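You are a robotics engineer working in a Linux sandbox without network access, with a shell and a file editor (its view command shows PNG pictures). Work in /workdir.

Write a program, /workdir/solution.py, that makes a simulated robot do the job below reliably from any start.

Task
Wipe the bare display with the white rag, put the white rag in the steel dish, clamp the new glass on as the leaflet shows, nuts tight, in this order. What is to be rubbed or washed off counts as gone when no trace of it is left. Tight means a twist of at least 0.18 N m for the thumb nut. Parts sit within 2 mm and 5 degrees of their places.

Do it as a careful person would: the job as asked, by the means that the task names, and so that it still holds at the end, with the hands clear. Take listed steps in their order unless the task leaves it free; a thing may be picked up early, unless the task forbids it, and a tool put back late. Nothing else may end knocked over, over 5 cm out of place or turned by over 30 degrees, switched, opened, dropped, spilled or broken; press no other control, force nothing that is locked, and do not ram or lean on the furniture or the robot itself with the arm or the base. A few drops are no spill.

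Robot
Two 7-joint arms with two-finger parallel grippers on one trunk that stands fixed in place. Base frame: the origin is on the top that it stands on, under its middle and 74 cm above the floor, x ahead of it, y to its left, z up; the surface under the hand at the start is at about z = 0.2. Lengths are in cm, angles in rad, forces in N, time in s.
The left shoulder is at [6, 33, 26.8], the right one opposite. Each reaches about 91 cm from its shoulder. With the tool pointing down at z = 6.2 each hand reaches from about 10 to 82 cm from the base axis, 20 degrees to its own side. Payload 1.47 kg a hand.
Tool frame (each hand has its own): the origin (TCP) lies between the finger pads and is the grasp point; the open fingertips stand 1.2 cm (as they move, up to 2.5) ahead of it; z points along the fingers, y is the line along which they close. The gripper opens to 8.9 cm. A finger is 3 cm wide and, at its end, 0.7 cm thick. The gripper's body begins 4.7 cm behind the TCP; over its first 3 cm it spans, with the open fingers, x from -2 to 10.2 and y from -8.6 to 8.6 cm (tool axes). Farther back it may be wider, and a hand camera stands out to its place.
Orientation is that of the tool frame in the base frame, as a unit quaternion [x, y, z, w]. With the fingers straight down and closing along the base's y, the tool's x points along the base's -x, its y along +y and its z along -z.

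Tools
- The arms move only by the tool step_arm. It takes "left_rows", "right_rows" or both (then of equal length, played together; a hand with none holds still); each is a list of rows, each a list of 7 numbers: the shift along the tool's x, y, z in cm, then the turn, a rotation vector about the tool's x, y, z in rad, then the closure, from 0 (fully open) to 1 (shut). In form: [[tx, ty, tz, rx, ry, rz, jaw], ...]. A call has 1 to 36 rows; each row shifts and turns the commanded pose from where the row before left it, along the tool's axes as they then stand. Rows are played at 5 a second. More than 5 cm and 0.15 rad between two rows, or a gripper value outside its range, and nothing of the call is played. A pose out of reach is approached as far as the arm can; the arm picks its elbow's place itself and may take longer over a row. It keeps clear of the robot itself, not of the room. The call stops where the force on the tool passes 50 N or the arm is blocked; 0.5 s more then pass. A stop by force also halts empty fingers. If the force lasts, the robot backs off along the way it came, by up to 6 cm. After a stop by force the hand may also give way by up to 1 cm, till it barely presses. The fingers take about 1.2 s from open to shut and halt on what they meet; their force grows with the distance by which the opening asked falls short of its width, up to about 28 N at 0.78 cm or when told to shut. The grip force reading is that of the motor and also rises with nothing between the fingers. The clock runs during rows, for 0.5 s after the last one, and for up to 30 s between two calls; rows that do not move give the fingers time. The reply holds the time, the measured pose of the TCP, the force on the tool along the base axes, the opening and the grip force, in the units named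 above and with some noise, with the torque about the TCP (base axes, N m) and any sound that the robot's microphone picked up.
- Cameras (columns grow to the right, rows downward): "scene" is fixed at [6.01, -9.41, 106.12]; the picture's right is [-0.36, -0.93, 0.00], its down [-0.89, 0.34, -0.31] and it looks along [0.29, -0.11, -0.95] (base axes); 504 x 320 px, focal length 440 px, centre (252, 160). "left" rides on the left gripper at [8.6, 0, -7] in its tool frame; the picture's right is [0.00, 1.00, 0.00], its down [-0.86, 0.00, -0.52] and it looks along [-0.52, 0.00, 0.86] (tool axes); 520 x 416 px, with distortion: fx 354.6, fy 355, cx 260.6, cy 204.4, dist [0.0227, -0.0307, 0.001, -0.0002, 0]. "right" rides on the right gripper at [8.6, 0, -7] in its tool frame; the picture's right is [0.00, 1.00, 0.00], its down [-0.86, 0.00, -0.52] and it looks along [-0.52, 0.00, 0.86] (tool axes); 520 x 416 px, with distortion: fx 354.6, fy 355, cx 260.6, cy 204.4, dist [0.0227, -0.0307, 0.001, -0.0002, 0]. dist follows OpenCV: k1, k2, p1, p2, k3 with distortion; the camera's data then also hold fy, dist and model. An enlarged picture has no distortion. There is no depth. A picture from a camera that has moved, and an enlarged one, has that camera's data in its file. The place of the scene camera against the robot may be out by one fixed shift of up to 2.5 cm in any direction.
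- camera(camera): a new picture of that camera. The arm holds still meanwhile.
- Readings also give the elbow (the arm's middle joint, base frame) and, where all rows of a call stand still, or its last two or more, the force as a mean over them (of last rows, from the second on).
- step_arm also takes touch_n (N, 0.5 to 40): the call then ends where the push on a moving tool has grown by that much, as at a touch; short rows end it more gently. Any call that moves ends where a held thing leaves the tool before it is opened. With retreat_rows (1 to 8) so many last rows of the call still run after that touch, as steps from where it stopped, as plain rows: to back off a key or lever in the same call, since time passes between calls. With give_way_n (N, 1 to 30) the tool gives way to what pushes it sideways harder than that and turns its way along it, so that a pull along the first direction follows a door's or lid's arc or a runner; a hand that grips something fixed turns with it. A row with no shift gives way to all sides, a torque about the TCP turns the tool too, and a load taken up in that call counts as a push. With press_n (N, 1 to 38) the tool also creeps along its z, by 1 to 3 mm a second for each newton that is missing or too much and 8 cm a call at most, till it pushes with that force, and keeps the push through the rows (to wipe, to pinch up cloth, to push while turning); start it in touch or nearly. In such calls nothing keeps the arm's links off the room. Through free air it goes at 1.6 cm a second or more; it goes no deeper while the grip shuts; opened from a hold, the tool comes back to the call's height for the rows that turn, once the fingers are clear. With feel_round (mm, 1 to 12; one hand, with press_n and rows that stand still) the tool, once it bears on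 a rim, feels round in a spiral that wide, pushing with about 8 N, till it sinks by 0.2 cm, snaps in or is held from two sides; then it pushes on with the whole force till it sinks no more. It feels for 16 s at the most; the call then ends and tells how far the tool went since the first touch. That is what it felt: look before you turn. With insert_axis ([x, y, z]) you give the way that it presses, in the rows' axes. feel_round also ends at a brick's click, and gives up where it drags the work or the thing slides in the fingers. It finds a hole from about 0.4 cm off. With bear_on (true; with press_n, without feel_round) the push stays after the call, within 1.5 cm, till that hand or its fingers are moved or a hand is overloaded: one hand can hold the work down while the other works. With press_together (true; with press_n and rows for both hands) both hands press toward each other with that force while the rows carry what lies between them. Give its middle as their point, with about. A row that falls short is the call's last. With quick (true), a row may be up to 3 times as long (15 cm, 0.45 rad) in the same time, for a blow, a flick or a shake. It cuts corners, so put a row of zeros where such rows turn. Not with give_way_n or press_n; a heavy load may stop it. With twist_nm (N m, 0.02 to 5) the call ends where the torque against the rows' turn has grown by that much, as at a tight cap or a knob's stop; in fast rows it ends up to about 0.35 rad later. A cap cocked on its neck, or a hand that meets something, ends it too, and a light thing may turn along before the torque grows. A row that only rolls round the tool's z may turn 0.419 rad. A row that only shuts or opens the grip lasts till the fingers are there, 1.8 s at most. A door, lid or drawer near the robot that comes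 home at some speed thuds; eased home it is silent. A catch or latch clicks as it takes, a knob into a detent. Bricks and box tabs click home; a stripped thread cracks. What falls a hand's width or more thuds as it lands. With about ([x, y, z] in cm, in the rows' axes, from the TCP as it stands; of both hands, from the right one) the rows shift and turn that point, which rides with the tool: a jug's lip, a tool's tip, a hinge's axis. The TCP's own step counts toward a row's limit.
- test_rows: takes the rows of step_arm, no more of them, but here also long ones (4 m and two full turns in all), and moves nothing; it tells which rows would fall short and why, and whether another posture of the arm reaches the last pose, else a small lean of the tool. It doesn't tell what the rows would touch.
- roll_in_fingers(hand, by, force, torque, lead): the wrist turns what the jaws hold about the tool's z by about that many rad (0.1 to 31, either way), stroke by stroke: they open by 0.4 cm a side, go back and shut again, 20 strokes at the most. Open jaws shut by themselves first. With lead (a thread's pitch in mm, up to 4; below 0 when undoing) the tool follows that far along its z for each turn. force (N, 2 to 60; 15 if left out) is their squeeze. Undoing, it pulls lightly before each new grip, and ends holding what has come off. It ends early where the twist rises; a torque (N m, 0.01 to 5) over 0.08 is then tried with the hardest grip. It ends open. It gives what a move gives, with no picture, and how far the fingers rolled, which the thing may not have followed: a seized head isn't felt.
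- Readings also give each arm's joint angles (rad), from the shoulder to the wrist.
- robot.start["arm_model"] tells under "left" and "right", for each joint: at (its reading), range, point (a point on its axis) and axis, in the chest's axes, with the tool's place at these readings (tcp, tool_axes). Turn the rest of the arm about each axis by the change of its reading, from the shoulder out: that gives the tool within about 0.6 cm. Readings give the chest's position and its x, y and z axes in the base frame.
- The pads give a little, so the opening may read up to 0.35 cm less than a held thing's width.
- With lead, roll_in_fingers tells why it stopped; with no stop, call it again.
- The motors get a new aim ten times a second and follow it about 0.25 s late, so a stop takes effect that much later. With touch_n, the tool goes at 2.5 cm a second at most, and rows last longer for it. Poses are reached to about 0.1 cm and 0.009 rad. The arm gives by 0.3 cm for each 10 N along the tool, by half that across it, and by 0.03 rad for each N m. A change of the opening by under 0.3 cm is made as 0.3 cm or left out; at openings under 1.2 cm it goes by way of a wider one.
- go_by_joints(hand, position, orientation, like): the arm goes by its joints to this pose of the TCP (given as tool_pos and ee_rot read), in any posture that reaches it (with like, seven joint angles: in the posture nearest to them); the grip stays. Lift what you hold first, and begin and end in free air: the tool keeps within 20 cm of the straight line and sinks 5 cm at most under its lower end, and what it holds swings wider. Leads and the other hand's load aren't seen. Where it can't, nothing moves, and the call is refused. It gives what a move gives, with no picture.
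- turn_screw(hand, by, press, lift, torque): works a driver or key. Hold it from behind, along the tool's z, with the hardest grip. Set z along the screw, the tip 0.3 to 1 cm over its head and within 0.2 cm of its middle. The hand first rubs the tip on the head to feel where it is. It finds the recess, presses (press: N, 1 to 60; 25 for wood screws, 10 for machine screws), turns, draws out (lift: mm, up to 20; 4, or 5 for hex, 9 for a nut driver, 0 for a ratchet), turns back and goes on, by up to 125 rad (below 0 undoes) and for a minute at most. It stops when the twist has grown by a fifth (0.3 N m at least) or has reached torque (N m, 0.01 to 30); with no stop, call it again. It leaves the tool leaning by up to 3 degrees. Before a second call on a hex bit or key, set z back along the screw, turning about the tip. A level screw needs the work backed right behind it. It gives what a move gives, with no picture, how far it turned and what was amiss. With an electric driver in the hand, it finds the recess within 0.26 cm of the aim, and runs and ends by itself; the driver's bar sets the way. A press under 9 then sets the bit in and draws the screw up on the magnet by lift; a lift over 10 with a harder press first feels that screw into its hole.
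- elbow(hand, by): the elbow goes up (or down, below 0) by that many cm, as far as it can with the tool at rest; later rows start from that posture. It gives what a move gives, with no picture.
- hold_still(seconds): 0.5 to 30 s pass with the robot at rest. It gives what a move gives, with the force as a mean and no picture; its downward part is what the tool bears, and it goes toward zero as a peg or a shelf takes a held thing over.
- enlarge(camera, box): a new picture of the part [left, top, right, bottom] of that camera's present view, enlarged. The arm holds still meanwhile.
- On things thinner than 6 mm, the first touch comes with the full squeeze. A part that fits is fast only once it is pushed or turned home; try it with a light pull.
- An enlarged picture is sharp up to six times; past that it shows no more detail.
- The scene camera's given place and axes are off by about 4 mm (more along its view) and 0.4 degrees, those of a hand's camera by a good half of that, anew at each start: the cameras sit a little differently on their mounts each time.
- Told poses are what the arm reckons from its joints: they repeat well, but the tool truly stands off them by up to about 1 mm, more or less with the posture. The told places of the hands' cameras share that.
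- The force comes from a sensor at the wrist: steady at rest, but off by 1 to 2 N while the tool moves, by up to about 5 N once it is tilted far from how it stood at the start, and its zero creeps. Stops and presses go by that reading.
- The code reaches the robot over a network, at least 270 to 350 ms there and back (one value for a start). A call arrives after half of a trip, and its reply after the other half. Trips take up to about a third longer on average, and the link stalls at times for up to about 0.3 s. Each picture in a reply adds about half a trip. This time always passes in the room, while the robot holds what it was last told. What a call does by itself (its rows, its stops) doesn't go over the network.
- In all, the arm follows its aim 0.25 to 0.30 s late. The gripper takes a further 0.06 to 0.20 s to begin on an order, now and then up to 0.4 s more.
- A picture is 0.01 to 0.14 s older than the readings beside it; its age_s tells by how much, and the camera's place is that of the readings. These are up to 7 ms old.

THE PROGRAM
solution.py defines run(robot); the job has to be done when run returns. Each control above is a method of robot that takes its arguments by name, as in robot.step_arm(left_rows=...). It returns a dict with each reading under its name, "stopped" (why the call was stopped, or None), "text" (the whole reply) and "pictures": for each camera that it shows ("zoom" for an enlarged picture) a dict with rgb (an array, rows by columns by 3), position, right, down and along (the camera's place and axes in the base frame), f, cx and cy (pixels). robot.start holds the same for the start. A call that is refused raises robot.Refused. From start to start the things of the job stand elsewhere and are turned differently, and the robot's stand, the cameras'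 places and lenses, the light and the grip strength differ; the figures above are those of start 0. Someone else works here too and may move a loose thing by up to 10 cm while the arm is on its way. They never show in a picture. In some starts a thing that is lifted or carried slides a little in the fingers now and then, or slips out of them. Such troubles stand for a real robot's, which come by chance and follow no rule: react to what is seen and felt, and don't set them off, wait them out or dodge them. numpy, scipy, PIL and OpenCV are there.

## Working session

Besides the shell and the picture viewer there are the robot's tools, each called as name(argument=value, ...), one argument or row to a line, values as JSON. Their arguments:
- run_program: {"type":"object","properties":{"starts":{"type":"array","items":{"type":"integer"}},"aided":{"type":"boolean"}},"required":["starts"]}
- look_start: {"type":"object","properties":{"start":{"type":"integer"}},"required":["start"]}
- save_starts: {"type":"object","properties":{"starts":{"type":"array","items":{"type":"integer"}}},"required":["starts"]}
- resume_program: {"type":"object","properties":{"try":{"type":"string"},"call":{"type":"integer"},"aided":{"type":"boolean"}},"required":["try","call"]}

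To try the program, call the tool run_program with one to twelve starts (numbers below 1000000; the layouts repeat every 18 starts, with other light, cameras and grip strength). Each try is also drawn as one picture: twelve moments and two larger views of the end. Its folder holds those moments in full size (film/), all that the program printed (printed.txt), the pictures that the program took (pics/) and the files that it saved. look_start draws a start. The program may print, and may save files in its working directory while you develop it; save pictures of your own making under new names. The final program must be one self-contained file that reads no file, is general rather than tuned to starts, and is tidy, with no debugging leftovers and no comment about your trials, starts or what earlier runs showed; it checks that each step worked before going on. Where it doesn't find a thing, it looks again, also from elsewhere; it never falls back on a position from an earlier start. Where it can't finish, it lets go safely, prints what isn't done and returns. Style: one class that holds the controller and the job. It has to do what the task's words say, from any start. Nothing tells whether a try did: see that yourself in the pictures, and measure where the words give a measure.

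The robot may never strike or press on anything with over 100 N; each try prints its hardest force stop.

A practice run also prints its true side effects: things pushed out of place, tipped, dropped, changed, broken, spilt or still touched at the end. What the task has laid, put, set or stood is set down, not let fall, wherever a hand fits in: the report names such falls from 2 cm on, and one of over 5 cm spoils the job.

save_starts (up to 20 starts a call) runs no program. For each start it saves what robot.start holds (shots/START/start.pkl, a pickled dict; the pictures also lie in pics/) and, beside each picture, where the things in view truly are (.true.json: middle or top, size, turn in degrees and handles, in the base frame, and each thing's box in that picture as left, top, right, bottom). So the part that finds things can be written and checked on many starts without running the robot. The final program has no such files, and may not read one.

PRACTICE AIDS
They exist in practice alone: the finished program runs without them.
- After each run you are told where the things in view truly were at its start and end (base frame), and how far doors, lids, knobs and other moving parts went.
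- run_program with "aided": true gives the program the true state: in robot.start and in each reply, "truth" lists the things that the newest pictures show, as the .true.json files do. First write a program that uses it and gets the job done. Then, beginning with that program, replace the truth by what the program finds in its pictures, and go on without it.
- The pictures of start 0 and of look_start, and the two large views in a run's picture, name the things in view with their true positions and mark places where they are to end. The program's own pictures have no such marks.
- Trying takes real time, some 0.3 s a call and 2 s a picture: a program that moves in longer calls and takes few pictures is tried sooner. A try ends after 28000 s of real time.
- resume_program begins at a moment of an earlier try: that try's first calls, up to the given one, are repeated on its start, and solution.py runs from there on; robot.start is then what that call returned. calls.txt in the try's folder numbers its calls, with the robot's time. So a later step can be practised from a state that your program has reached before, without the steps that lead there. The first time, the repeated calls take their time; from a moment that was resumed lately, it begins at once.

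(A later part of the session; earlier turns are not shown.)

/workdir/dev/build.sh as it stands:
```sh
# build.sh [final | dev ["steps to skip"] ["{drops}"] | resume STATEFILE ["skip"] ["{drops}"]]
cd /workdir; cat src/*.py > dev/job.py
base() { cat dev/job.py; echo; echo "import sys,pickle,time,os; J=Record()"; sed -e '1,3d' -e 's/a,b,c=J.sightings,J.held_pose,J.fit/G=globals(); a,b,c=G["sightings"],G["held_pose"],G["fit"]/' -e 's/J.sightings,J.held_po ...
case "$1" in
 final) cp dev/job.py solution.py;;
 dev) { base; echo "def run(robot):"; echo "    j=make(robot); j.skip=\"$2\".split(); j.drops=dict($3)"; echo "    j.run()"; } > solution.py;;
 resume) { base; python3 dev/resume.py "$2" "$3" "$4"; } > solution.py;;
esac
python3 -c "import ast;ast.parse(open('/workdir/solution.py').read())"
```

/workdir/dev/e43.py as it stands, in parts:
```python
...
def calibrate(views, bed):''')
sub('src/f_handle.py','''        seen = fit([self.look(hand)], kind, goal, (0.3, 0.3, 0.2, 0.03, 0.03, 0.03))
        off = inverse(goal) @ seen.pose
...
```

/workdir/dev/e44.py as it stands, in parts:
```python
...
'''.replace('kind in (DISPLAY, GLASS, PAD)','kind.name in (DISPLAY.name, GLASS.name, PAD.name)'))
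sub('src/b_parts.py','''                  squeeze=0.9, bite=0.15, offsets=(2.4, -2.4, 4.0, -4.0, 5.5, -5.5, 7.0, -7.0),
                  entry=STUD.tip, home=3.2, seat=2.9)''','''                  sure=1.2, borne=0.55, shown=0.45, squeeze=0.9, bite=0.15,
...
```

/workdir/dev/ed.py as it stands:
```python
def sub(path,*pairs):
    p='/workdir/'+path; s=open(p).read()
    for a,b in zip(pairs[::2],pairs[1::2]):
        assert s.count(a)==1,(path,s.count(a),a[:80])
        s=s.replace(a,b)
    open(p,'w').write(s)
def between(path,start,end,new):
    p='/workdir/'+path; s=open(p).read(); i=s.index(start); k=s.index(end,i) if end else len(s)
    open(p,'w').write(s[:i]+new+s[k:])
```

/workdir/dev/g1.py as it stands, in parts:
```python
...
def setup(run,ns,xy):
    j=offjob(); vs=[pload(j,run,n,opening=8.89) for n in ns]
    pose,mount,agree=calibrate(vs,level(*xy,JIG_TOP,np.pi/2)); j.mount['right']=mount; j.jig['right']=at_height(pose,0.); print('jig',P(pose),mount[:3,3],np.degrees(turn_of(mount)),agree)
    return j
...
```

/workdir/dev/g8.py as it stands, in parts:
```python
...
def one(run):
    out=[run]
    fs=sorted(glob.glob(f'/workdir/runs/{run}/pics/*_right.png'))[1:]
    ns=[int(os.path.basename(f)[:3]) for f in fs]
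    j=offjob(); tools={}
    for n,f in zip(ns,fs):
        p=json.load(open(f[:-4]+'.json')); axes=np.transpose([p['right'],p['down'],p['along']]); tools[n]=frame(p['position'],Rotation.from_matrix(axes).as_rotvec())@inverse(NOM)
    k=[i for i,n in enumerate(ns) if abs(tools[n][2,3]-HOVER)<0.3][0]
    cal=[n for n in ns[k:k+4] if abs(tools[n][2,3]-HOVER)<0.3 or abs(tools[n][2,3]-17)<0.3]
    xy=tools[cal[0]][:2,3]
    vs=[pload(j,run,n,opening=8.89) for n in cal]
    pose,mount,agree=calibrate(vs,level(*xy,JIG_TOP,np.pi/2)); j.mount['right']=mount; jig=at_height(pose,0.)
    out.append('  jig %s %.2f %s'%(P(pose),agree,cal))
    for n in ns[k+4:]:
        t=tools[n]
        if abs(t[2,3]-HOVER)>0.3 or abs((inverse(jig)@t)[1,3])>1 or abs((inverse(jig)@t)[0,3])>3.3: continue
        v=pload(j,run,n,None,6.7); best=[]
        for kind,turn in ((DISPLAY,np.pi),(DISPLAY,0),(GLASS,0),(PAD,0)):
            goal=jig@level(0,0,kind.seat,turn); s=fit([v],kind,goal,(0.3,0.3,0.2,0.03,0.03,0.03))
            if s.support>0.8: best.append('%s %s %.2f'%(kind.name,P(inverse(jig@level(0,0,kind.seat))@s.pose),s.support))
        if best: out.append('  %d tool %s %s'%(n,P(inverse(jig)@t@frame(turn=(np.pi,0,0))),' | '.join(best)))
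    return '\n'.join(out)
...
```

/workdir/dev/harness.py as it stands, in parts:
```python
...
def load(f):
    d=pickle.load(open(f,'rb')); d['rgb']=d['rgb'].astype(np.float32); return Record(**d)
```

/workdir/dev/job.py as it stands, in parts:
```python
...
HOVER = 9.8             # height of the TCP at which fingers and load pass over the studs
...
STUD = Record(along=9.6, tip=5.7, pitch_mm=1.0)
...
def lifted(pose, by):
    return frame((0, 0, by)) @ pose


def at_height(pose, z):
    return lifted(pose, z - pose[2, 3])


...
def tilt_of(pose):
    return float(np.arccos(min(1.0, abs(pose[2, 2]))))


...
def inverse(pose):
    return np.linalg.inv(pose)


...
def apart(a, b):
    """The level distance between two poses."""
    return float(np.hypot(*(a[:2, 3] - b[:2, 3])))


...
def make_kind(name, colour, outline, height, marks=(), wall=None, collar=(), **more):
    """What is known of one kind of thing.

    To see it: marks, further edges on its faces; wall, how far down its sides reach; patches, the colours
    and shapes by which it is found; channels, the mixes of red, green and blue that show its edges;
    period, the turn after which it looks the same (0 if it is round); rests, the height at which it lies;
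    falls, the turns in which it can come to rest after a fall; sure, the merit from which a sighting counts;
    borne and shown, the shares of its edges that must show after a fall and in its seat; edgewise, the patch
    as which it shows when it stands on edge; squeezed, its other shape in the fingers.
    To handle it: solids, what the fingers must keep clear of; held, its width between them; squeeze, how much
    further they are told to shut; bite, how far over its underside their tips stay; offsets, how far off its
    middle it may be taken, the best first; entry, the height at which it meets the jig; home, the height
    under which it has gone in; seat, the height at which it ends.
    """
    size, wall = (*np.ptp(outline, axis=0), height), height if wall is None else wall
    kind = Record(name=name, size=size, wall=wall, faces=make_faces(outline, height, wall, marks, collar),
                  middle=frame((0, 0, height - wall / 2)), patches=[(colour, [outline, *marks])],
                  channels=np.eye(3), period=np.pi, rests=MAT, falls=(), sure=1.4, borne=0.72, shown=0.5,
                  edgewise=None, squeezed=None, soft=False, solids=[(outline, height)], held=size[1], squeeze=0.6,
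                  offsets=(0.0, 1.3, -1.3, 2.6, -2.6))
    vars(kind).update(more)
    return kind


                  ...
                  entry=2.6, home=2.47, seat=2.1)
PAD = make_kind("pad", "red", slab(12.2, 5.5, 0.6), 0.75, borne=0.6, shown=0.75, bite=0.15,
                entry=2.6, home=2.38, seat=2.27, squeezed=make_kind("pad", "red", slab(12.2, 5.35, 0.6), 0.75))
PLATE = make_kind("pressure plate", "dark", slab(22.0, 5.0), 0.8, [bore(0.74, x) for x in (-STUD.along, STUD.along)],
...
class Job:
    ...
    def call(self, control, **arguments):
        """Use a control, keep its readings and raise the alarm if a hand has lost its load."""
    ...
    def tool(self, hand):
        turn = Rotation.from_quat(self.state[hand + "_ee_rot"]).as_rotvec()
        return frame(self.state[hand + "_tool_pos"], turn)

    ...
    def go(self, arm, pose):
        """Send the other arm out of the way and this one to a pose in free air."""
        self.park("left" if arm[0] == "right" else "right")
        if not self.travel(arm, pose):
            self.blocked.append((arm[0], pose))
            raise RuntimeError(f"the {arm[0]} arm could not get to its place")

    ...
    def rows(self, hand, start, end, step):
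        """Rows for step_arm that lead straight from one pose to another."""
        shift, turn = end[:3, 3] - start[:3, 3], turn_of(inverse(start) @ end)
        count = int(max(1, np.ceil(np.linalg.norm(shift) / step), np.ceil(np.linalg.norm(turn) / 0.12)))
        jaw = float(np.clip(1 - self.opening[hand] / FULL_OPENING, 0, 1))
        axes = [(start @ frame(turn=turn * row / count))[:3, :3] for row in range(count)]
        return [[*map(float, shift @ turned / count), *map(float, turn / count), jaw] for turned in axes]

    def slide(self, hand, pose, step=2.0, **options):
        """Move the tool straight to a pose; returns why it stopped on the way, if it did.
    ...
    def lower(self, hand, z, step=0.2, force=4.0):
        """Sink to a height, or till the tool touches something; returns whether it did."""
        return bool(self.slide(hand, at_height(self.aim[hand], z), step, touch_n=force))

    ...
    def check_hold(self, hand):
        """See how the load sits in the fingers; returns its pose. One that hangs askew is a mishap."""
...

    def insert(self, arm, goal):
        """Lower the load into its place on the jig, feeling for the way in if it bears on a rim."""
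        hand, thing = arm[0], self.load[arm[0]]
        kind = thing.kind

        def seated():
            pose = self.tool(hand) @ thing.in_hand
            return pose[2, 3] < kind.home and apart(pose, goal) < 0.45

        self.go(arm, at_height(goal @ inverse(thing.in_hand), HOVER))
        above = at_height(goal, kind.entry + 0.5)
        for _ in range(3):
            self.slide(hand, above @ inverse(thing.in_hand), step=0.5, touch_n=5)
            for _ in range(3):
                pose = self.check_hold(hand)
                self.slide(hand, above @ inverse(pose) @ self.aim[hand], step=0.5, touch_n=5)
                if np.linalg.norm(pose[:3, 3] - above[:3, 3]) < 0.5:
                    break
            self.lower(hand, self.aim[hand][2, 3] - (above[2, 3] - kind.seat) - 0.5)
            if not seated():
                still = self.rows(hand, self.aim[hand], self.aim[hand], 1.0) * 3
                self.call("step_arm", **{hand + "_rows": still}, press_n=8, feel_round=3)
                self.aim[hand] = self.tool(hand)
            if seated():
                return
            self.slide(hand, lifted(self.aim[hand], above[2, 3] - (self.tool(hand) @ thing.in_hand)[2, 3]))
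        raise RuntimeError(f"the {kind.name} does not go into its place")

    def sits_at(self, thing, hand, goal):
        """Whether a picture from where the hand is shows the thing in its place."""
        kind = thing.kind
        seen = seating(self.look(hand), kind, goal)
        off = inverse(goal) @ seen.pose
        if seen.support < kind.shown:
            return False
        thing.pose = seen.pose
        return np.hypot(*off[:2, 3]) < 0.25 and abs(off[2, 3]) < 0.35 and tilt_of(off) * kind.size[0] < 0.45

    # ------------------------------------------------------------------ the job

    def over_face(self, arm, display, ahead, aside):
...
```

View /workdir/dev/m.png

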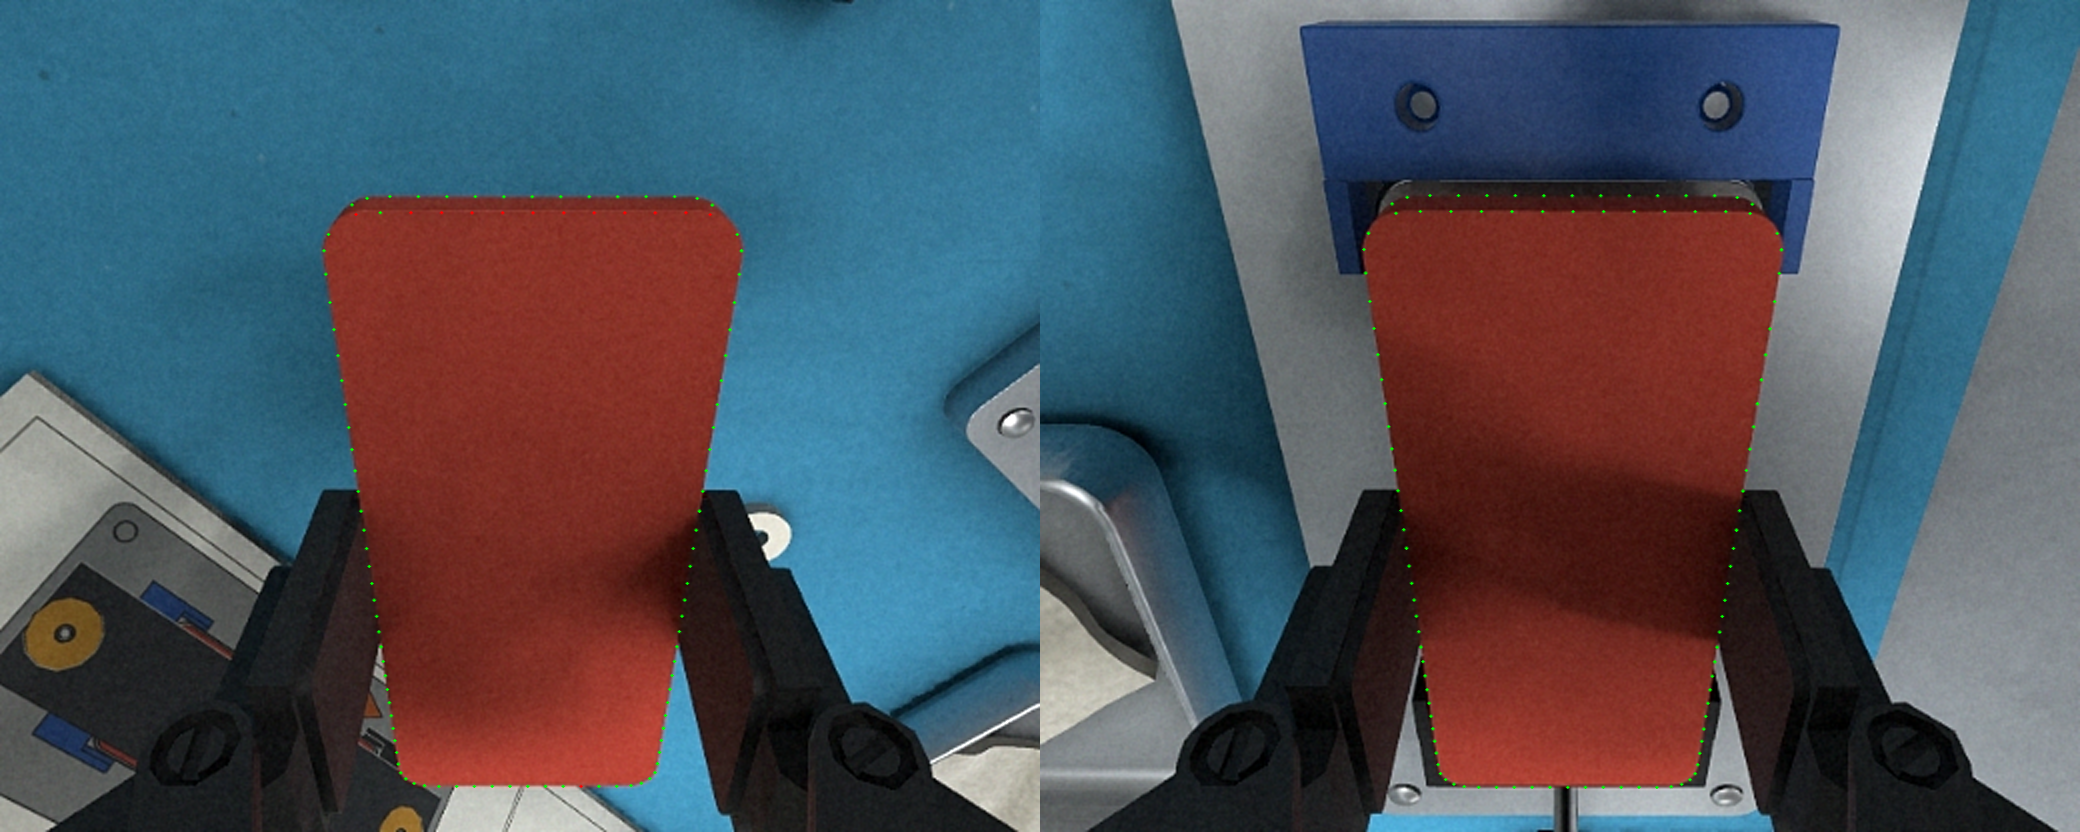

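```bash
cd /workdir; cp solution.py dev/final_v7.py; awk '{t=$2; if (NR>1 && $4=="step_arm" && t-p>5 && NR>100) print FILENAME, $1, t-p; p=t}' runs/044_start605/calls.txt; for r in runs/04[45]_*; do echo -n "$r: "; awk '{t=$2; if (NR>1 && $4=="step_arm" && t-p>5.2 && NR>95) printf "%s(%.0fs) ", $1, t-p; p=t} END {print "/", NR}' $r/calls.txt; done; grep -h -B3 -A2 FELT runs/04[0-3]_*/log.txt | cut -c1-220 | head -150
cat > solution.py <<'E'
def run(robot):
    s = robot.start
    print(s["text"])
    for t in s.get("truth") or []:
        print(t)
    r = robot.hold_still(seconds=0.5)
    print(r["text"])
    r = robot.camera(camera="right")
    for t in r.get("truth") or []:
        print({k: v for k, v in t.items() if k not in ("box",)})
E
```

```text
runs/044_start605/calls.txt 117 6.7
runs/044_start605/calls.txt 244 16.7
runs/044_start600: 121(8s) 255(7s) / 286
runs/044_start601: 137(8s) 249(14s) / 282
runs/044_start602: 100(7s) 118(18s) / 282
runs/044_start603: 111(5s) 149(18s) / 308
runs/044_start604: 108(7s) 123(18s) / 301
runs/044_start605: 117(7s) 244(17s) / 315
runs/044_start606: 245(13s) 277(10s) / 309
runs/044_start607: / 338
runs/044_start608: 152(7s) 189(6s) / 311
runs/044_start609: 235(6s) 259(14s) / 324
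runs/044_start610: / 295
runs/044_start611: 99(7s) / 277
runs/045_start612: 155(10s) / 280
runs/045_start613: 104(6s) 122(10s) 142(18s) 180(7s) 222(20s) 258(18s) / 290
runs/045_start614: 119(18s) 155(16s) 178(15s) 193(17s) 208(15s) 223(15s) 254(15s) 269(8s) 321(16s) / 406
runs/045_start615: 119(7s) 154(7s) 172(7s) 191(18s) 245(6s) / 277
runs/045_start616: / 287
runs/045_start617: 105(7s) 120(15s) / 307
runs/045_start636: 236(6s) 254(6s) / 285
runs/045_start637: 174(6s) / 283
runs/045_start638: 197(18s) / 300
runs/045_start639: 123(6s) 141(9s) / 361
runs/045_start640: 184(9s) 199(10s) 256(19s) 289(15s) / 354
runs/045_start641: / 283
[ 199.9|  264]   hold 26 (0.05 0.08 -0.02 0.0° t0.2) 0.91/1.00 at (27.79 -14.99 3.08 89.8° t0.4) TRUE [27.9, -14.9] [3.1, 3.3] y90.0 t0
[ 203.9|  269]   lower to 3.50 touch 4.48 part 2.58
[ 213.5|  286]    STOPPED step_arm stopped in row 3 (left hand): it sank and bears again, or is held from two sides; the commanded pose is now the measured one
[ 213.5|  286]    FELT {'the left tool went since the first touch': [-0.26, 0.12, -0.09]}
[ 216.4|  292]   sits 27 False (-0.06 0.15 0.22 -0.9° t2.2) 1.00/1.00 TRUE [27.9, -15.1] [2.1, 2.8] y89.0 t2
Mishap: the glass does not sit in its place.
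--
[ 303.1|  399]   hold 39 (-0.12 -0.11 -0.03 -0.1° t0.3) 0.97/0.57 at (24.86 -41.10 7.40 94.0° t0.4) TRUE [24.8, -41.1] [7.4, 8.3] y-86.0 t0
[ 308.1|  407]   hold 40 (-0.02 -0.00 -0.03 -0.1° t0.3) 0.96/0.62 at (28.09 -15.13 6.20 90.0° t0.2) TRUE [28.0, -15.0] [6.2, 7.0] y-90.0 t0
[ 313.9|  413]   lower to 4.85 touch 6.17 part 3.69
[ 331.9|  445]    FELT {'the right tool went since the first touch': [-0.11, -0.01, -0.04]}
[ 335.8|  450]   sits 41 True (-0.04 0.09 0.00 -0.0° t0.1) 0.78/0.92 TRUE [27.9, -14.9] [2.9, 3.7] y-90.0 t0
[ 335.8|  450] == place_on_jig washer #10
--
[ 137.9|  186]   hold 18 (0.01 -0.09 -0.08 0.1° t0.2) 0.97/1.00 at (26.71 -0.75 7.89 -13.0° t0.2) TRUE [26.8, -0.7] [7.9, 8.2] y-13.0 t0
[ 143.3|  196]   hold 19 (0.04 0.09 0.02 0.1° t0.1) 0.95/1.00 at (28.18 -20.10 3.07 -89.9° t0.3) TRUE [28.1, -20.1] [3.0, 3.4] y-90.0 t0
[ 147.3|  200]   lower to 3.37 touch 4.50 part 2.49
[ 165.8|  230]    FELT {'the right tool went since the first touch': [-0.05, 0.01, -0.24]}
[ 169.5|  236]   sits 20 True (-0.04 -0.01 -0.04 -0.3° t0.5) 0.78/1.00 TRUE [28.0, -20.1] [1.8, 2.1] y-90.0 t0
[ 169.5|  236] == place_on_jig glass #7
--
[ 160.3|  211]   hold 21 (-0.09 -0.00 0.09 0.0° t0.4) 0.89/1.00 at (28.03 -14.86 3.19 -89.8° t0.6) TRUE [28.0, -15.0] [3.1, 3.5] y-90.0 t1
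[ 163.9|  216]   lower to 3.18 touch 4.38 part 2.50
[ 171.3|  227]    STOPPED step_arm stopped in row 3 (right hand): it sank and bears again, or is held from two sides; the commanded pose is now the measured one
[ 171.3|  227]    FELT {'the right tool went since the first touch': [0.02, -0.15, -0.07]}
[ 174.2|  232]   sits 22 True (-0.08 0.05 -0.09 0.1° t0.3) 0.76/1.00 TRUE [28.0, -15.1] [1.8, 2.1] y-90.0 t0
[ 174.2|  232] == place_on_jig glass #7
--
[ 196.3|  257]   hold 24 (-0.01 -0.10 -0.06 0.0° t1.5) 0.97/1.00 at (19.01 14.03 7.82 2.5° t1.4) TRUE [19.1, 14.1] [7.7, 8.0] y3.0 t2
[ 202.6|  267]   hold 25 (-0.00 0.13 -0.00 0.0° t0.2) 0.99/1.00 at (27.79 -15.10 3.07 89.9° t0.3) TRUE [27.8, -15.0] [3.0, 3.2] y90.0 t0
[ 206.2|  271]   lower to 3.56 touch 4.53 part 2.59
[ 223.9|  303]    FELT {'the left tool went since the first touch': [-0.09, -0.18, -0.4]}
[ 227.0|  308]   sits 26 True (-0.08 0.09 0.01 -0.2° t0.2) 0.98/1.00 TRUE [27.9, -15.1] [2.1, 2.3] y90.0 t0
[ 227.0|  308] == place_on_jig pad #8
--
[ 651.9|  817]   hold 74 (0.12 0.01 -0.05 0.0° t0.3) 0.79/0.66 at (28.05 -14.87 6.19 90.1° t0.3) TRUE [28.0, -15.1] [6.2, 7.1] y-90.0 t0
[ 657.8|  823]   lower to 4.76 touch 5.97 part 3.56
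[ 661.1|  828]    STOPPED step_arm stopped in row 3 (right hand): it sank and bears again, or is held from two sides; the commanded pose is now the measured one
[ 661.1|  828]    FELT {'the right tool went since the first touch': [-0.03, 0.07, -0.67]}
[ 663.8|  832]   sits 75 True (0.12 -0.01 -0.05 0.2° t0.1) 0.85/0.92 TRUE [28.0, -15.0] [2.9, 3.7] y-90.0 t0
[ 663.8|  832] == place_on_jig washer #10
--
[ 685.7|  858]   hold 78 (0.15 -0.18 0.01 -0.0° t1.4) 0.94/1.00 at (28.22 -24.43 6.24 90.1° t1.4) TRUE [28.2, -24.4] [6.3, 6.8] y-101.0 t0
[ 689.3|  861]   lower to 5.78 touch 8.31 part 5.71
[ 702.4|  891]    STOPPED step_arm stopped in row 3 (right hand): it sank and bears again, or is held from two sides; the commanded pose is now the measured one
[ 702.4|  891]    FELT {'the right tool went since the first touch': [-0.03, -0.07, -0.11]}
[ 705.9|  899]   sits 79 True (0.04 -0.06 0.11 0.0° t0.4) 0.83/1.00 TRUE [28.1, -24.6] [3.7, 4.2] y-113.0 t0
[ 705.9|  899] == place_on_jig washer #11
--
[ 101.9|  142]   hold 14 (0.13 0.04 0.03 0.0° t0.1) 0.99/1.00 at (28.18 -31.40 3.15 89.8° t0.0) TRUE [28.0, -31.3] [3.1, 4.4] y-90.0 t0
[ 105.8|  147]   lower to 3.12 touch 4.36 part 2.11
[ 112.6|  159]    STOPPED step_arm stopped in row 3 (right hand): it sank and bears again, or is held from two sides; the commanded pose is now the measured one
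[ 112.6|  159]    FELT {'the right tool went since the first touch': [-0.01, -0.05, 0.0]}
[ 115.7|  163]   sits 15 True (-0.08 -0.04 0.00 0.1° t0.5) 1.00/1.00 TRUE [28.0, -31.6] [1.4, 2.6] y-90.0 t0
[ 115.7|  163] == place_on_jig display #6
--
[ 257.9|  344]   hold 34 (0.00 0.01 -0.01 0.0° t0.8) 0.98/1.00 at (28.23 -34.68 6.15 89.7° t1.0) TRUE [28.0, -34.5] [6.2, 6.7] y46.0 t0
[ 261.3|  348]   lower to 5.83 touch 8.32 part 5.73
[ 278.4|  380]    STOPPED step_arm stopped in row 3 (right hand): it sank and bears again, or is held from two sides; the commanded pose is now the measured one
[ 278.4|  380]    FELT {'the right tool went since the first touch': [-0.02, 0.01, 0.02]}
[ 281.5|  386]   sits 35 True (0.00 -0.00 -0.00 -0.0° t0.2) 0.88/1.00 TRUE [28.0, -34.5] [3.7, 4.2] y47.0 t0
[ 281.5|  386] == place_on_jig washer #11
--
[ 135.2|  183]   hold 18 (0.12 0.03 0.04 -0.1° t0.4) 0.88/1.00 at (27.95 -25.25 3.18 -90.1° t0.3) TRUE [28.0, -25.3] [3.2, 3.5] y-90.0 t0
[ 138.8|  188]   lower to 3.27 touch 4.56 part 2.54
[ 151.2|  208]    STOPPED step_arm stopped in row 3 (right hand): it sank and bears again, or is held from two sides; the commanded pose is now the measured one
[ 151.2|  208]    FELT {'the right tool went since the first touch': [-0.05, -0.02, -0.14]}
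[ 154.3|  214]   sits 19 True (-0.07 -0.01 -0.06 -0.5° t0.1) 0.77/1.00 TRUE [28.0, -25.1] [1.8, 2.1] y-90.0 t0
[ 154.3|  214] == place_on_jig glass #7
--
[ 111.7|  156]   hold 15 (0.13 0.06 0.02 -0.1° t0.4) 0.90/1.00 at (28.03 -26.32 3.17 89.8° t0.4) TRUE [28.0, -26.5] [3.2, 4.4] y-90.0 t0
[ 115.8|  162]   lower to 3.03 touch 4.34 part 2.17
[ 121.4|  172]    STOPPED step_arm stopped in row 3 (right hand): it sank and bears again, or is held from two sides; the commanded pose is now the measured one
[ 121.4|  172]    FELT {'the right tool went since the first touch': [0.0, 0.09, 0.01]}
[ 124.5|  177]   sits 16 True (0.03 -0.01 0.03 -0.3° t0.1) 0.93/1.00 TRUE [28.0, -26.5] [1.4, 2.6] y-90.0 t0
[ 124.5|  177] == place_on_jig display #6
--
[ 147.2|  205]   hold 19 (-0.09 0.01 0.04 -0.1° t0.2) 0.96/1.00 at (28.13 -19.86 3.20 -90.1° t0.1) TRUE [28.0, -19.9] [3.2, 3.5] y-90.0 t0
[ 150.7|  209]   lower to 3.27 touch 4.57 part 2.55
[ 157.8|  220]    STOPPED step_arm stopped in row 3 (right hand): it sank and bears again, or is held from two sides; the commanded pose is now the measured one
[ 157.8|  220]    FELT {'the right tool went since the first touch': [0.01, -0.12, 0.01]}
[ 160.8|  224]   sits 20 True (-0.04 0.03 -0.07 -0.0° t0.2) 0.80/1.00 TRUE [28.0, -20.1] [1.8, 2.1] y-90.0 t0
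[ 160.8|  224] == place_on_jig glass #7
--
[ 243.9|  332]   hold 31 (0.01 -0.02 0.05 -0.0° t0.6) 0.99/0.52 at (28.15 -19.95 6.29 89.9° t0.5) TRUE [28.0, -19.8] [6.2, 7.3] y-90.0 t2
[ 247.4|  336]   lower to 4.68 touch 8.11 part 5.78
[ 256.0|  348]    STOPPED step_arm stopped in row 3 (right hand): it sank and bears again, or is held from two sides; the commanded pose is now the measured one
[ 256.0|  348]    FELT {'the right tool went since the first touch': [0.11, -0.14, -0.65]}
[ 259.1|  354]   sits 32 True (-0.12 -0.02 0.05 0.2° t0.5) 0.89/0.67 TRUE [28.0, -20.0] [2.9, 3.7] y-90.0 t0
[ 259.1|  354] == place_on_jig washer #10
--
[ 183.4|  232]   hold 21 (0.08 0.11 -0.09 0.1° t0.4) 0.90/1.00 at (27.69 -26.40 7.58 89.8° t0.4) TRUE [27.8, -26.5] [7.6, 8.8] y-90.0 t0
[ 187.7|  240]   hold 22 (0.01 0.02 -0.01 0.2° t0.3) 0.89/1.00 at (27.84 -26.52 3.10 90.0° t0.3) TRUE [28.0, -26.6] [3.1, 4.3] y-90.0 t0
[ 191.6|  246]   lower to 3.18 touch 4.37 part 2.08
[ 209.8|  283]    FELT {'the right tool went since the first touch': [-0.07, 0.06, -0.32]}
[ 213.4|  289]   sits 23 True (0.04 0.03 0.00 -0.7° t0.3) 0.93/1.00 TRUE [28.0, -26.5] [1.4, 2.6] y-91.0 t0
[ 213.4|  289] == place_on_jig display #6
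--
[ 234.4|  317]   hold 26 (0.03 -0.18 -0.01 -0.1° t0.4) 0.93/1.00 at (27.69 -20.11 3.03 -90.1° t0.5) TRUE [27.8, -20.2] [3.0, 3.4] y-90.0 t0
[ 237.9|  321]   lower to 3.41 touch 4.51 part 2.47
[ 252.9|  345]    STOPPED step_arm stopped in row 3 (right hand): it sank and bears again, or is held from two sides; the commanded pose is now the measured one
[ 252.9|  345]    FELT {'the right tool went since the first touch': [-0.13, 0.12, -0.23]}
[ 256.0|  349]   sits 27 True (-0.06 -0.09 -0.02 -0.3° t0.6) 0.87/1.00 TRUE [27.9, -20.0] [1.8, 2.1] y-90.0 t0
[ 256.0|  349] == place_on_jig glass #7
--
[ 365.3|  479]   hold 41 (-0.07 0.04 0.01 -0.1° t0.1) 0.96/0.57 at (27.87 -20.04 6.20 90.1° t0.2) TRUE [28.0, -20.0] [6.2, 7.1] y-90.0 t0
[ 371.1|  486]   lower to 4.83 touch 6.05 part 3.62
[ 374.5|  491]    STOPPED step_arm stopped in row 3 (right hand): it sank and bears again, or is held from two sides; the commanded pose is now the measured one
[ 374.5|  491]    FELT {'the right tool went since the first touch': [-0.07, -0.01, -0.67]}
[ 377.2|  496]   sits 42 True (-0.05 0.04 -0.01 0.1° t0.2) 0.85/0.92 TRUE [28.0, -19.9] [2.9, 3.7] y-90.0 t0
[ 377.2|  496] == place_on_jig washer #10
--
[  96.7|  131]   hold 14 (-0.03 0.05 0.03 -0.3° t0.8) 0.99/1.00 at (30.88 -55.36 7.64 4.5° t0.7) TRUE [31.0, -55.4] [7.6, 8.8] y-175.0 t0
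[ 104.3|  145]   hold 15 (0.17 0.08 0.02 -0.0° t1.0) 0.96/1.00 at (27.92 -26.35 3.17 89.8° t1.0) TRUE [28.0, -26.4] [3.1, 4.3] y-90.0 t0
[ 108.3|  150]   lower to 2.99 touch 4.26 part 2.11
[ 126.2|  187]    FELT {'the right tool went since the first touch': [-0.08, 0.03, -0.07]}
[ 129.8|  192]   sits 16 True (-0.00 0.05 0.01 0.1° t0.3) 0.93/1.00 TRUE [28.0, -26.5] [1.4, 2.6] y-90.0 t0
[ 129.8|  192] == place_on_jig display #6
--
[ 267.7|  366]   hold 35 (-0.08 0.04 -0.01 -0.0° t1.2) 0.88/1.00 at (27.99 -29.67 6.16 89.8° t1.2) TRUE [28.1, -29.5] [6.2, 6.7] y-1.0 t0
[ 271.3|  370]   lower to 5.83 touch 8.34 part 5.75
[ 276.4|  377]    STOPPED step_arm stopped in row 3 (right hand): it sank and bears again, or is held from two sides; the commanded pose is now the measured one
[ 276.4|  377]    FELT {'the right tool went since the first touch': [-0.01, -0.25, -2.13]}
[ 279.6|  384]   sits 36 True (-0.02 -0.00 0.11 0.0° t0.3) 0.85/1.00 TRUE [28.0, -29.6] [3.7, 4.2] y-1.0 t0
[ 279.6|  384] == place_on_jig washer #11
--
[ 162.4|  216]   hold 22 (-0.05 -0.06 0.00 -0.0° t0.1) 0.98/1.00 at (28.11 -25.12 3.13 90.1° t0.2) TRUE [28.1, -25.1] [3.1, 3.3] y-90.0 t0
[ 166.0|  220]   lower to 3.48 touch 4.48 part 2.57
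[ 176.2|  239]    STOPPED step_arm stopped in row 3 (right hand): it sank and bears again, or is held from two sides; the commanded pose is now the measured one
[ 176.2|  239]    FELT {'the right tool went since the first touch': [-0.16, 0.07, -0.25]}
[ 179.1|  244]   sits 23 True (0.07 0.09 -0.05 -0.4° t0.2) 1.00/1.00 TRUE [27.9, -25.0] [2.1, 2.3] y-90.0 t0
[ 179.1|  244] == place_on_jig pad #8
```

resume_program(
  try="045_start612",
  call=154,
  aided=true,
)

```text
start 612: the program ran to its end; ended at 334 s after 2 calls; force stops 0; side effects: gp pad is still touched; picture: runs/046_start612/film.png
truly, at the start (base frame, cm): white rag middle [38.9, -31.4, 1.5], its own corners [[40.5, -28.7, 2.2], [41.4, -29.4, 1.6], [41.2, -29.4, 1.0], [39.9, -29.1, 0.5]], 31% lying open; bare display middle [25.2, -6.4, 1.5], turned -3.0 degrees; dish top [41.5, -19.8, 0.6], turned -90.0 degrees; end guide middle [29.3, -68.9, 0.7], turned 98.0 degrees; cover glass middle [25.8, 4.6, 1.4], turned -3.0 degrees; silicone pad middle [39.5, -45.8, 0.6], turned 40.0 degrees; pressure plate middle [19.2, -51.3, 0.6], turned 13.0 degrees; nylon washer middle [39.6, -36.8, 0.5], turned -12.0 degrees; nylon washer middle [34.6, -54.9, 0.5], turned 113.0 degrees; thumb nut middle [47.2, -4.2, 0.9], turned 62.0 degrees; thumb nut middle [42.7, 9.1, 0.9], turned -75.0 degrees; steel dish middle [41.5, -19.8, 1.3], turned -90.0 degrees; glass rest middle [25.6, -0.4, 0.8], turned -93.0 degrees; leaflet middle [61.4, -36.8, 13.5], turned -101.0 degrees
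truly, at the end (base frame, cm): white rag middle [42.6, -20.8, 1.4], its own corners [[42.6, -25.0, 0.9], [41.7, -25.5, 1.6], [38.1, -19.1, 1.0], [40.1, -17.8, 0.9]], 58% lying open; bare display middle [28.0, -25.1, 2.0], turned -90.0 degrees; dish top [41.5, -19.8, 0.6], turned -90.0 degrees; end guide middle [28.0, -31.6, 2.0], turned -90.0 degrees; silicone pad middle [28.0, -25.2, 2.8], turned 90.0 degrees; pressure plate middle [19.2, -51.3, 0.6], turned 13.0 degrees; nylon washer middle [34.6, -54.9, 0.5], turned 113.0 degrees; thumb nut middle [47.2, -4.2, 0.9], turned 62.0 degrees; thumb nut middle [42.7, 9.1, 0.9], turned -75.0 degrees; steel dish middle [41.5, -19.8, 1.3], turned -90.0 degrees; glass rest middle [25.6, -0.4, 0.8], turned -93.0 degrees; leaflet middle [61.4, -36.8, 13.5], turned -101.0 degrees
h: 8.87
left_grasp_force: 0.1
left_joint angles: [0.106, -0.885, -0.569, 2.662, -0.449, 1.309, -0.154]
left_elbow: [-13.5, 37.9, 48.8]
right_tool_pos: [28.01, -25.15, 4.79]
right_ee_rot: [-0.707, 0.708, -0.001, -0.003]
right_wrist_force: [-0.3, -0.2, 0.1]
right_mean force: [-0.22, -0.12, 0.02]
right_wrist_torque: [0.05, -0.01, -0.01]
right_width: 5.36
right_grasp_force: 13.1
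right_joint angles: [1.641, 0.403, -1.532, 2.623, -2.426, -0.63, -2.07]
right_elbow: [10.4, -21.01, 53.7]
chest position: [-0.01, 0.02, 26.79]
chest axes: [[1.0, 0.0, 0.0], [0.0, 1.0, 0.0], [0.0, 0.0, 1.0]]
{'name': 'white rag', 'centre': [42.6, -20.8, 1.4], 'corners': [[41.7, -25.5, 1.6], [46.0, -23.0, 3.0], [43.2, -16.3, 1.1], [38.1, -19.1, 1.0]], 'top_z': 3.0, 'own_corners': [[42.6, -25.0, 0.9], [41.7, -25.5, 1.6], [38.1, -19.1, 1.0], [40.1, -17.8, 0.9]], 'lies_open': 0.58}
{'name': 'bare display', 'centre': [28.0, -25.1, 2.0], 'size': [12.4, 5.7, 0.3], 'yaw': -90.0, 'tilt': 0, 'foot_top_z': [1.8, 2.1]}
{'name': 'dish', 'top': [41.5, -19.8, 0.6], 'size': [11.9, 9.4], 'yaw': -90.0}
{'name': 'end guide', 'centre': [28.0, -31.6, 2.0], 'size': [3.2, 6.8, 1.2], 'yaw': -90.0, 'tilt': 0, 'foot_top_z': [1.4, 2.6]}
{'name': 'cover glass', 'centre': [28.0, -25.0, 2.2], 'size': [12.4, 5.7, 0.2], 'yaw': -90.0, 'tilt': 0, 'foot_top_z': [2.1, 2.3]}
{'name': 'silicone pad', 'centre': [28.0, -25.2, 2.8], 'size': [12.2, 5.5, 0.7], 'yaw': 90.0, 'tilt': 1, 'foot_top_z': [2.4, 3.2]}
{'name': 'pressure plate', 'centre': [19.2, -51.3, 0.6], 'size': [22.0, 5.0, 0.8], 'yaw': 13.0, 'tilt': 1, 'foot_top_z': [0.0, 1.2]}
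{'name': 'nylon washer', 'centre': [39.6, -36.8, 0.5], 'size': [2.0, 2.0, 0.5], 'yaw': -12.0, 'tilt': 0, 'foot_top_z': [0.2, 0.7]}
{'name': 'nylon washer', 'centre': [34.6, -54.9, 0.5], 'size': [2.0, 2.0, 0.5], 'yaw': 113.0, 'tilt': 0, 'foot_top_z': [0.2, 0.7]}
{'name': 'thumb nut', 'centre': [47.2, -4.2, 0.9], 'size': [2.8, 2.8, 1.4], 'yaw': 62.0, 'tilt': 0, 'foot_top_z': [0.2, 1.6]}
{'name': 'thumb nut', 'centre': [42.7, 9.1, 0.9], 'size': [2.8, 2.8, 1.4], 'yaw': -75.0, 'tilt': 0, 'foot_top_z': [0.2, 1.6]}
{'name': 'steel dish', 'centre': [41.5, -19.8, 1.3], 'size': [12.5, 10.0, 2.2], 'yaw': -90.0, 'tilt': 0, 'foot_top_z': [0.2, 2.4]}
{'name': 'glass rest', 'centre': [25.6, -0.4, 0.8], 'size': [20.0, 7.8, 1.1], 'yaw': -93.0, 'tilt': 0, 'foot_top_z': [0.2, 1.3]}
{'name': 'leaflet', 'centre': [61.4, -36.8, 13.5], 'size': [42.0, 19.3, 26.5], 'yaw': -101.0, 'tilt': 0, 'foot_top_z': [0.2, 26.7]}
```

```bash
cd /workdir; cp solution.py dev/probe.py; sh dev/build.sh final; md5sum solution.py dev/final_v7.py; ls runs | tail -3; cat runs/046_start612/printed.txt | head -12; sed -n 236,250p runs/044_start605/calls.txt; cat dev/ed.py; cat dev/resume.py
```

```text
46f6cb75dcd82d9c160404837d0f301e  solution.py
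46f6cb75dcd82d9c160404837d0f301e  dev/final_v7.py
045_start640
045_start641
046_start612
time: 332.6
left_tool_pos: [27.98, 47.78, 21.93]
left_ee_rot: [1.0, 0.0, -0.001, -0.001]
left_wrist_force: [0.1, -0.4, -0.1]
left_wrist_torque: [0.06, 0.02, 0.0]
left_width: 8.87
left_grasp_force: 0.1
left_joint angles: [0.106, -0.885, -0.569, 2.662, -0.449, 1.309, -0.154]
left_elbow: [-13.5, 37.9, 48.8]
right_tool_pos: [28.0, -25.15, 4.79]
right_ee_rot: [-0.707, 0.708, -0.001, -0.003]
right_wrist_force: [0.0, -0.3, 0.1]
236 473.0 s step_arm
237 474.7 s step_arm
238 475.0 s camera
239 478.4 s go_by_joints
240 480.6 s step_arm
241 481.0 s camera
242 482.6 s step_arm
243 484.4 s step_arm
244 501.1 s step_arm
245 503.4 s step_arm
246 504.6 s step_arm
247 504.9 s camera
248 506.9 s step_arm
249 508.2 s go_by_joints
250 508.6 s camera
def sub(path,*pairs):
    p='/workdir/'+path; s=open(p).read()
    for a,b in zip(pairs[::2],pairs[1::2]):
        assert s.count(a)==1,(path,s.count(a),a[:80])
        s=s.replace(a,b)
    open(p,'w').write(s)
def between(path,start,end,new):
    p='/workdir/'+path; s=open(p).read(); i=s.index(start); k=s.index(end,i) if end else len(s)
    open(p,'w').write(s[:i]+new+s[k:])
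import sys,pickle,base64,zlib,os,re
S={}
for f in sys.argv[1].split():
    after=f.endswith('+'); f=f.rstrip('+')
    if ':' in f: r,n=f.split(':'); f='runs/%s_start%s/state%02d.st'%(*r.split('_'),int(n))
    d=pickle.load(open(f,'rb')); t=d['state']['time']
    for x in d['things']: x.kind=x.kind.name
    C=[l.split() for l in open(os.path.dirname(f)+'/calls.txt') if re.match(r'\d+ ',l)]
    call=[c for c in C if abs(float(c[1])-t)<0.5][-1]
    if after: call=[c for c in C if float(c[1])>t and 'hold_still' in ' '.join(c)][0]
    print(f,'resume call',call[0],'time',call[1],file=sys.stderr)
    S[float(call[1])]=(base64.b64encode(zlib.compress(pickle.dumps(d))),int(f[-5:-3]),after)
print(f"""
def run(robot):
    import base64,zlib
    S={S!r}
    blob,first,after=S[min(S,key=lambda t:abs(t-robot.start['time']))]
    d=pickle.loads(zlib.decompress(base64.b64decode(blob)))
    class R:
        start=dict(d['state'])
        def __getattr__(s,n): return getattr(robot,n)
    j=make(R()); vars(j).update(d); j.first=first; j.skip={sys.argv[2].split()!r}; j.drops=dict({sys.argv[3]})
    j.last=j.first+{int(os.environ.get('STEPS',99))}-1
    kinds={{k.name:k for k in (BED,RAG,DISH,GUIDE,DISPLAY,GLASS,PAD,PLATE,WASHER,NUT)}}
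    for t in j.things: t.kind=kinds[t.kind]
    if after:
        j.state.update(robot.hold_still(seconds=0.5)); j.after=True; j.lenient=True
        for h in HANDS: j.aim[h]=j.tool(h); j.opening[h]=j.width(h)
    j.run()
""")
```

```bash
cd /workdir; cat > dev/g10.py <<'E'
from off import *
for run in sorted(glob.glob('/workdir/runs/04[0-3]_*')):
    out=[];last=None
    for f in sorted(glob.glob(run+'/v*.pkl')):
        tag=os.path.basename(f).split('_',1)[1][:-4]
        if not tag.endswith('sits_at') and not tag.endswith('check_hold'): continue
        if tag.split('_')[0] not in('pad','plate','washer','nut'): continue
        d=pickle.load(open(f,'rb'))
        p=[t for t in d['now'] if t['name']=='silicone pad']
        if p and p[0]['centre'][2]>2.4 and p[0]['centre'][2]<2.9:
            c=tuple(p[0]['centre'][:2])
            if c!=last: out.append('%s %s'%(tag,c)); last=c
    print(os.path.basename(run),' | '.join(out))
E
cd dev; python3 g10.py
```

```text
040_start500 
040_start501 
040_start502 
040_start503 
040_start504 
040_start505 
040_start506 
040_start507 
040_start508 
040_start509 
040_start510 
040_start511 
041_start504 
041_start508 
041_start512 
041_start513 
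041_start514 
041_start515 
041_start517 
041_start520 
041_start521 
041_start522 
041_start526 
041_start528 
042_start548 
042_start549 
042_start550 
042_start551 
042_start552 
042_start553 
042_start554 
042_start555 
042_start556 
042_start557 
042_start558 
042_start562 
043_start557 pad_sits_at (28.0, -24.9)
043_start570 pad_sits_at (28.0, -15.0)
043_start571 pad_sits_at (23.0, -20.0) | washer_sits_at (23.0, -19.9) | washer_sits_at (23.0, -20.0)
043_start572 pad_sits_at (23.0, -15.1) | plate_sits_at (23.1, -15.0)
043_start573 pad_sits_at (27.9, -20.2) | washer_sits_at (28.0, -20.2)
043_start574 pad_sits_at (28.0, -15.0) | plate_check_hold (28.1, -15.0) | washer_sits_at (28.1, -14.9)
043_start575 pad_sits_at (28.0, -25.0) | washer_sits_at (28.1, -25.0)
043_start576 pad_sits_at (28.0, -25.1) | plate_check_hold (27.9, -25.1) | plate_sits_at (28.0, -25.1)
043_start577 pad_sits_at (28.0, -20.0) | plate_sits_at (28.1, -20.0) | washer_sits_at (28.1, -19.9)
043_start578 pad_sits_at (28.0, -20.1) | plate_sits_at (28.1, -20.0) | washer_sits_at (28.1, -20.1)
043_start579 pad_sits_at (28.1, -20.0)
043_start580 pad_sits_at (28.0, -25.0) | plate_check_hold (28.1, -25.0)
```

```bash
cd /workdir/dev; python3 - <<'E'
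from ed import *
between('src/f_handle.py','    def insert(self, arm, goal):','    def sits_at(','''    def insert(self, arm, goal):
        """Lower the load into its place on the jig, working it in if it catches on the way."""
        hand, thing = arm[0], self.load[arm[0]]
        kind = thing.kind
        self.go(arm, at_height(goal @ inverse(thing.in_hand), HOVER))
        above = at_height(goal, kind.entry + 0.5)
        for _ in range(3):
            self.slide(hand, above @ inverse(thing.in_hand), step=0.5, touch_n=5)
            for _ in range(3):
                pose = self.check_hold(hand)
                self.slide(hand, above @ inverse(pose) @ self.aim[hand], step=0.5, touch_n=5)
                if np.linalg.norm(pose[:3, 3] - above[:3, 3]) < 0.5:
                    break
            self.lower(hand, self.aim[hand][2, 3] - (above[2, 3] - kind.seat) - 0.5)
            if self.seated(hand, goal) or self.work_in(hand, goal):
                return
            self.slide(hand, lifted(self.aim[hand], above[2, 3] - (self.tool(hand) @ thing.in_hand)[2, 3]))
        raise RuntimeError(f"the {kind.name} does not go into its place")

    def seated(self, hand, goal):
        """Whether the hand has come as far down as it does with its load in its place."""
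        thing = self.load[hand]
        pose = self.tool(hand) @ thing.in_hand
        return pose[2, 3] < thing.kind.home and apart(pose, goal) < 0.45

    def work_in(self, hand, goal):
        """Feel for the way in with a load that has caught on a rim or a stud; returns whether it went in.

        Feeling round moves the pad, which has play between the guides. So what goes on the studs above it is
        first pushed straight down, and the pad itself is afterwards brought back to the middle.
        """
        kind, end = self.load[hand].kind, goal @ inverse(self.load[hand].in_hand)
        if kind.entry == STUD.tip:
            self.lower(hand, end[2, 3], step=0.1, force=7.0)
        if not self.seated(hand, goal):
            still = self.rows(hand, self.aim[hand], self.aim[hand], 1.0) * 3
            self.call("step_arm", **{hand + "_rows": still}, press_n=8, feel_round=3)
            self.aim[hand] = self.tool(hand)
        went_in = self.seated(hand, goal)
        if went_in and kind is PAD:
            middle = at_height(end, self.aim[hand][2, 3])
            for pose in (lifted(self.aim[hand], 0.15), lifted(middle, 0.15), middle):
                self.slide(hand, pose, step=0.1, touch_n=4)
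        return went_in

''')
sub('src/f_handle.py','''        return np.hypot(*off[:2, 3]) < 0.25 and abs(off[2, 3]) < 0.35 and tilt_of(off) * kind.size[0] < 0.45''',
'''        return np.hypot(*off[:2, 3]) < kind.within and abs(off[2, 3]) < 0.35 and tilt_of(off) * kind.size[0] < 0.45''')
sub('src/b_parts.py','''    under which it has gone in; seat, the height at which it ends.
''','''    under which it has gone in; seat, the height at which it ends; within, how far off its place it may be seen
    (a part that pins, studs or guides hold closely is either in its place or clearly out of it).
''','''                  offsets=(0.0, 1.3, -1.3, 2.6, -2.6))''','''                  offsets=(0.0, 1.3, -1.3, 2.6, -2.6), within=0.25)''',
'''0.75, borne=0.6, shown=0.75, bite=0.15,
''','''0.75, borne=0.6, shown=0.75, bite=0.15, within=0.15,
''')
E
cd /workdir; cat src/*.py > dev/job.py; awk 'length>120' dev/job.py; grep -n "kind is PAD\|\.kind = \|thing.kind, thing.upset" dev/job.py
cd dev; cat > g11.py <<'E'
from g1 import *
run='044_start605'; j=setup(run,(21,23,26,28),(28,-20)); print(repr(j.jig['right']))
print(sorted(os.path.basename(f) for f in glob.glob(f'/workdir/runs/{run}/pics/*_right.png'))[-22:])
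E
python3 g11.py; grep -c camera ../runs/044_start605/calls.txt; grep camera ../runs/044_start605/calls.txt | tail -22 | awk '{printf "%s ",$1}'
```

```text
1071:            thing.kind, thing.upset = best.kind, False
1543:        if went_in and kind is PAD:
jig (27.97 -19.88 1.40 90.0° t0.0) [ 0.06 -0.25 -0.12] [ 0.03 -0.01 -0.03] 1.0
array([[  0.  ,  -1.  ,   0.  ,  27.97],
       [  1.  ,   0.  ,   0.  , -19.88],
       [  0.  ,   0.  ,   1.  ,   0.  ],
       [  0.  ,   0.  ,   0.  ,   1.  ]])
['204_right.png', '210_right.png', '213_right.png', '219_right.png', '227_right.png', '234_right.png', '239_right.png', '244_right.png', '248_right.png', '256_right.png', '260_right.png', '265_right.png', '269_right.png', '276_right.png', '279_right.png', '286_right.png', '289_right.png', '295_right.png', '298_right.png', '304_right.png', '352_right.png', '359_right.png']
66
192 199 203 208 212 219 223 228 231 238 241 247 250 256 259 264 270 276 279 284 306 312 
```

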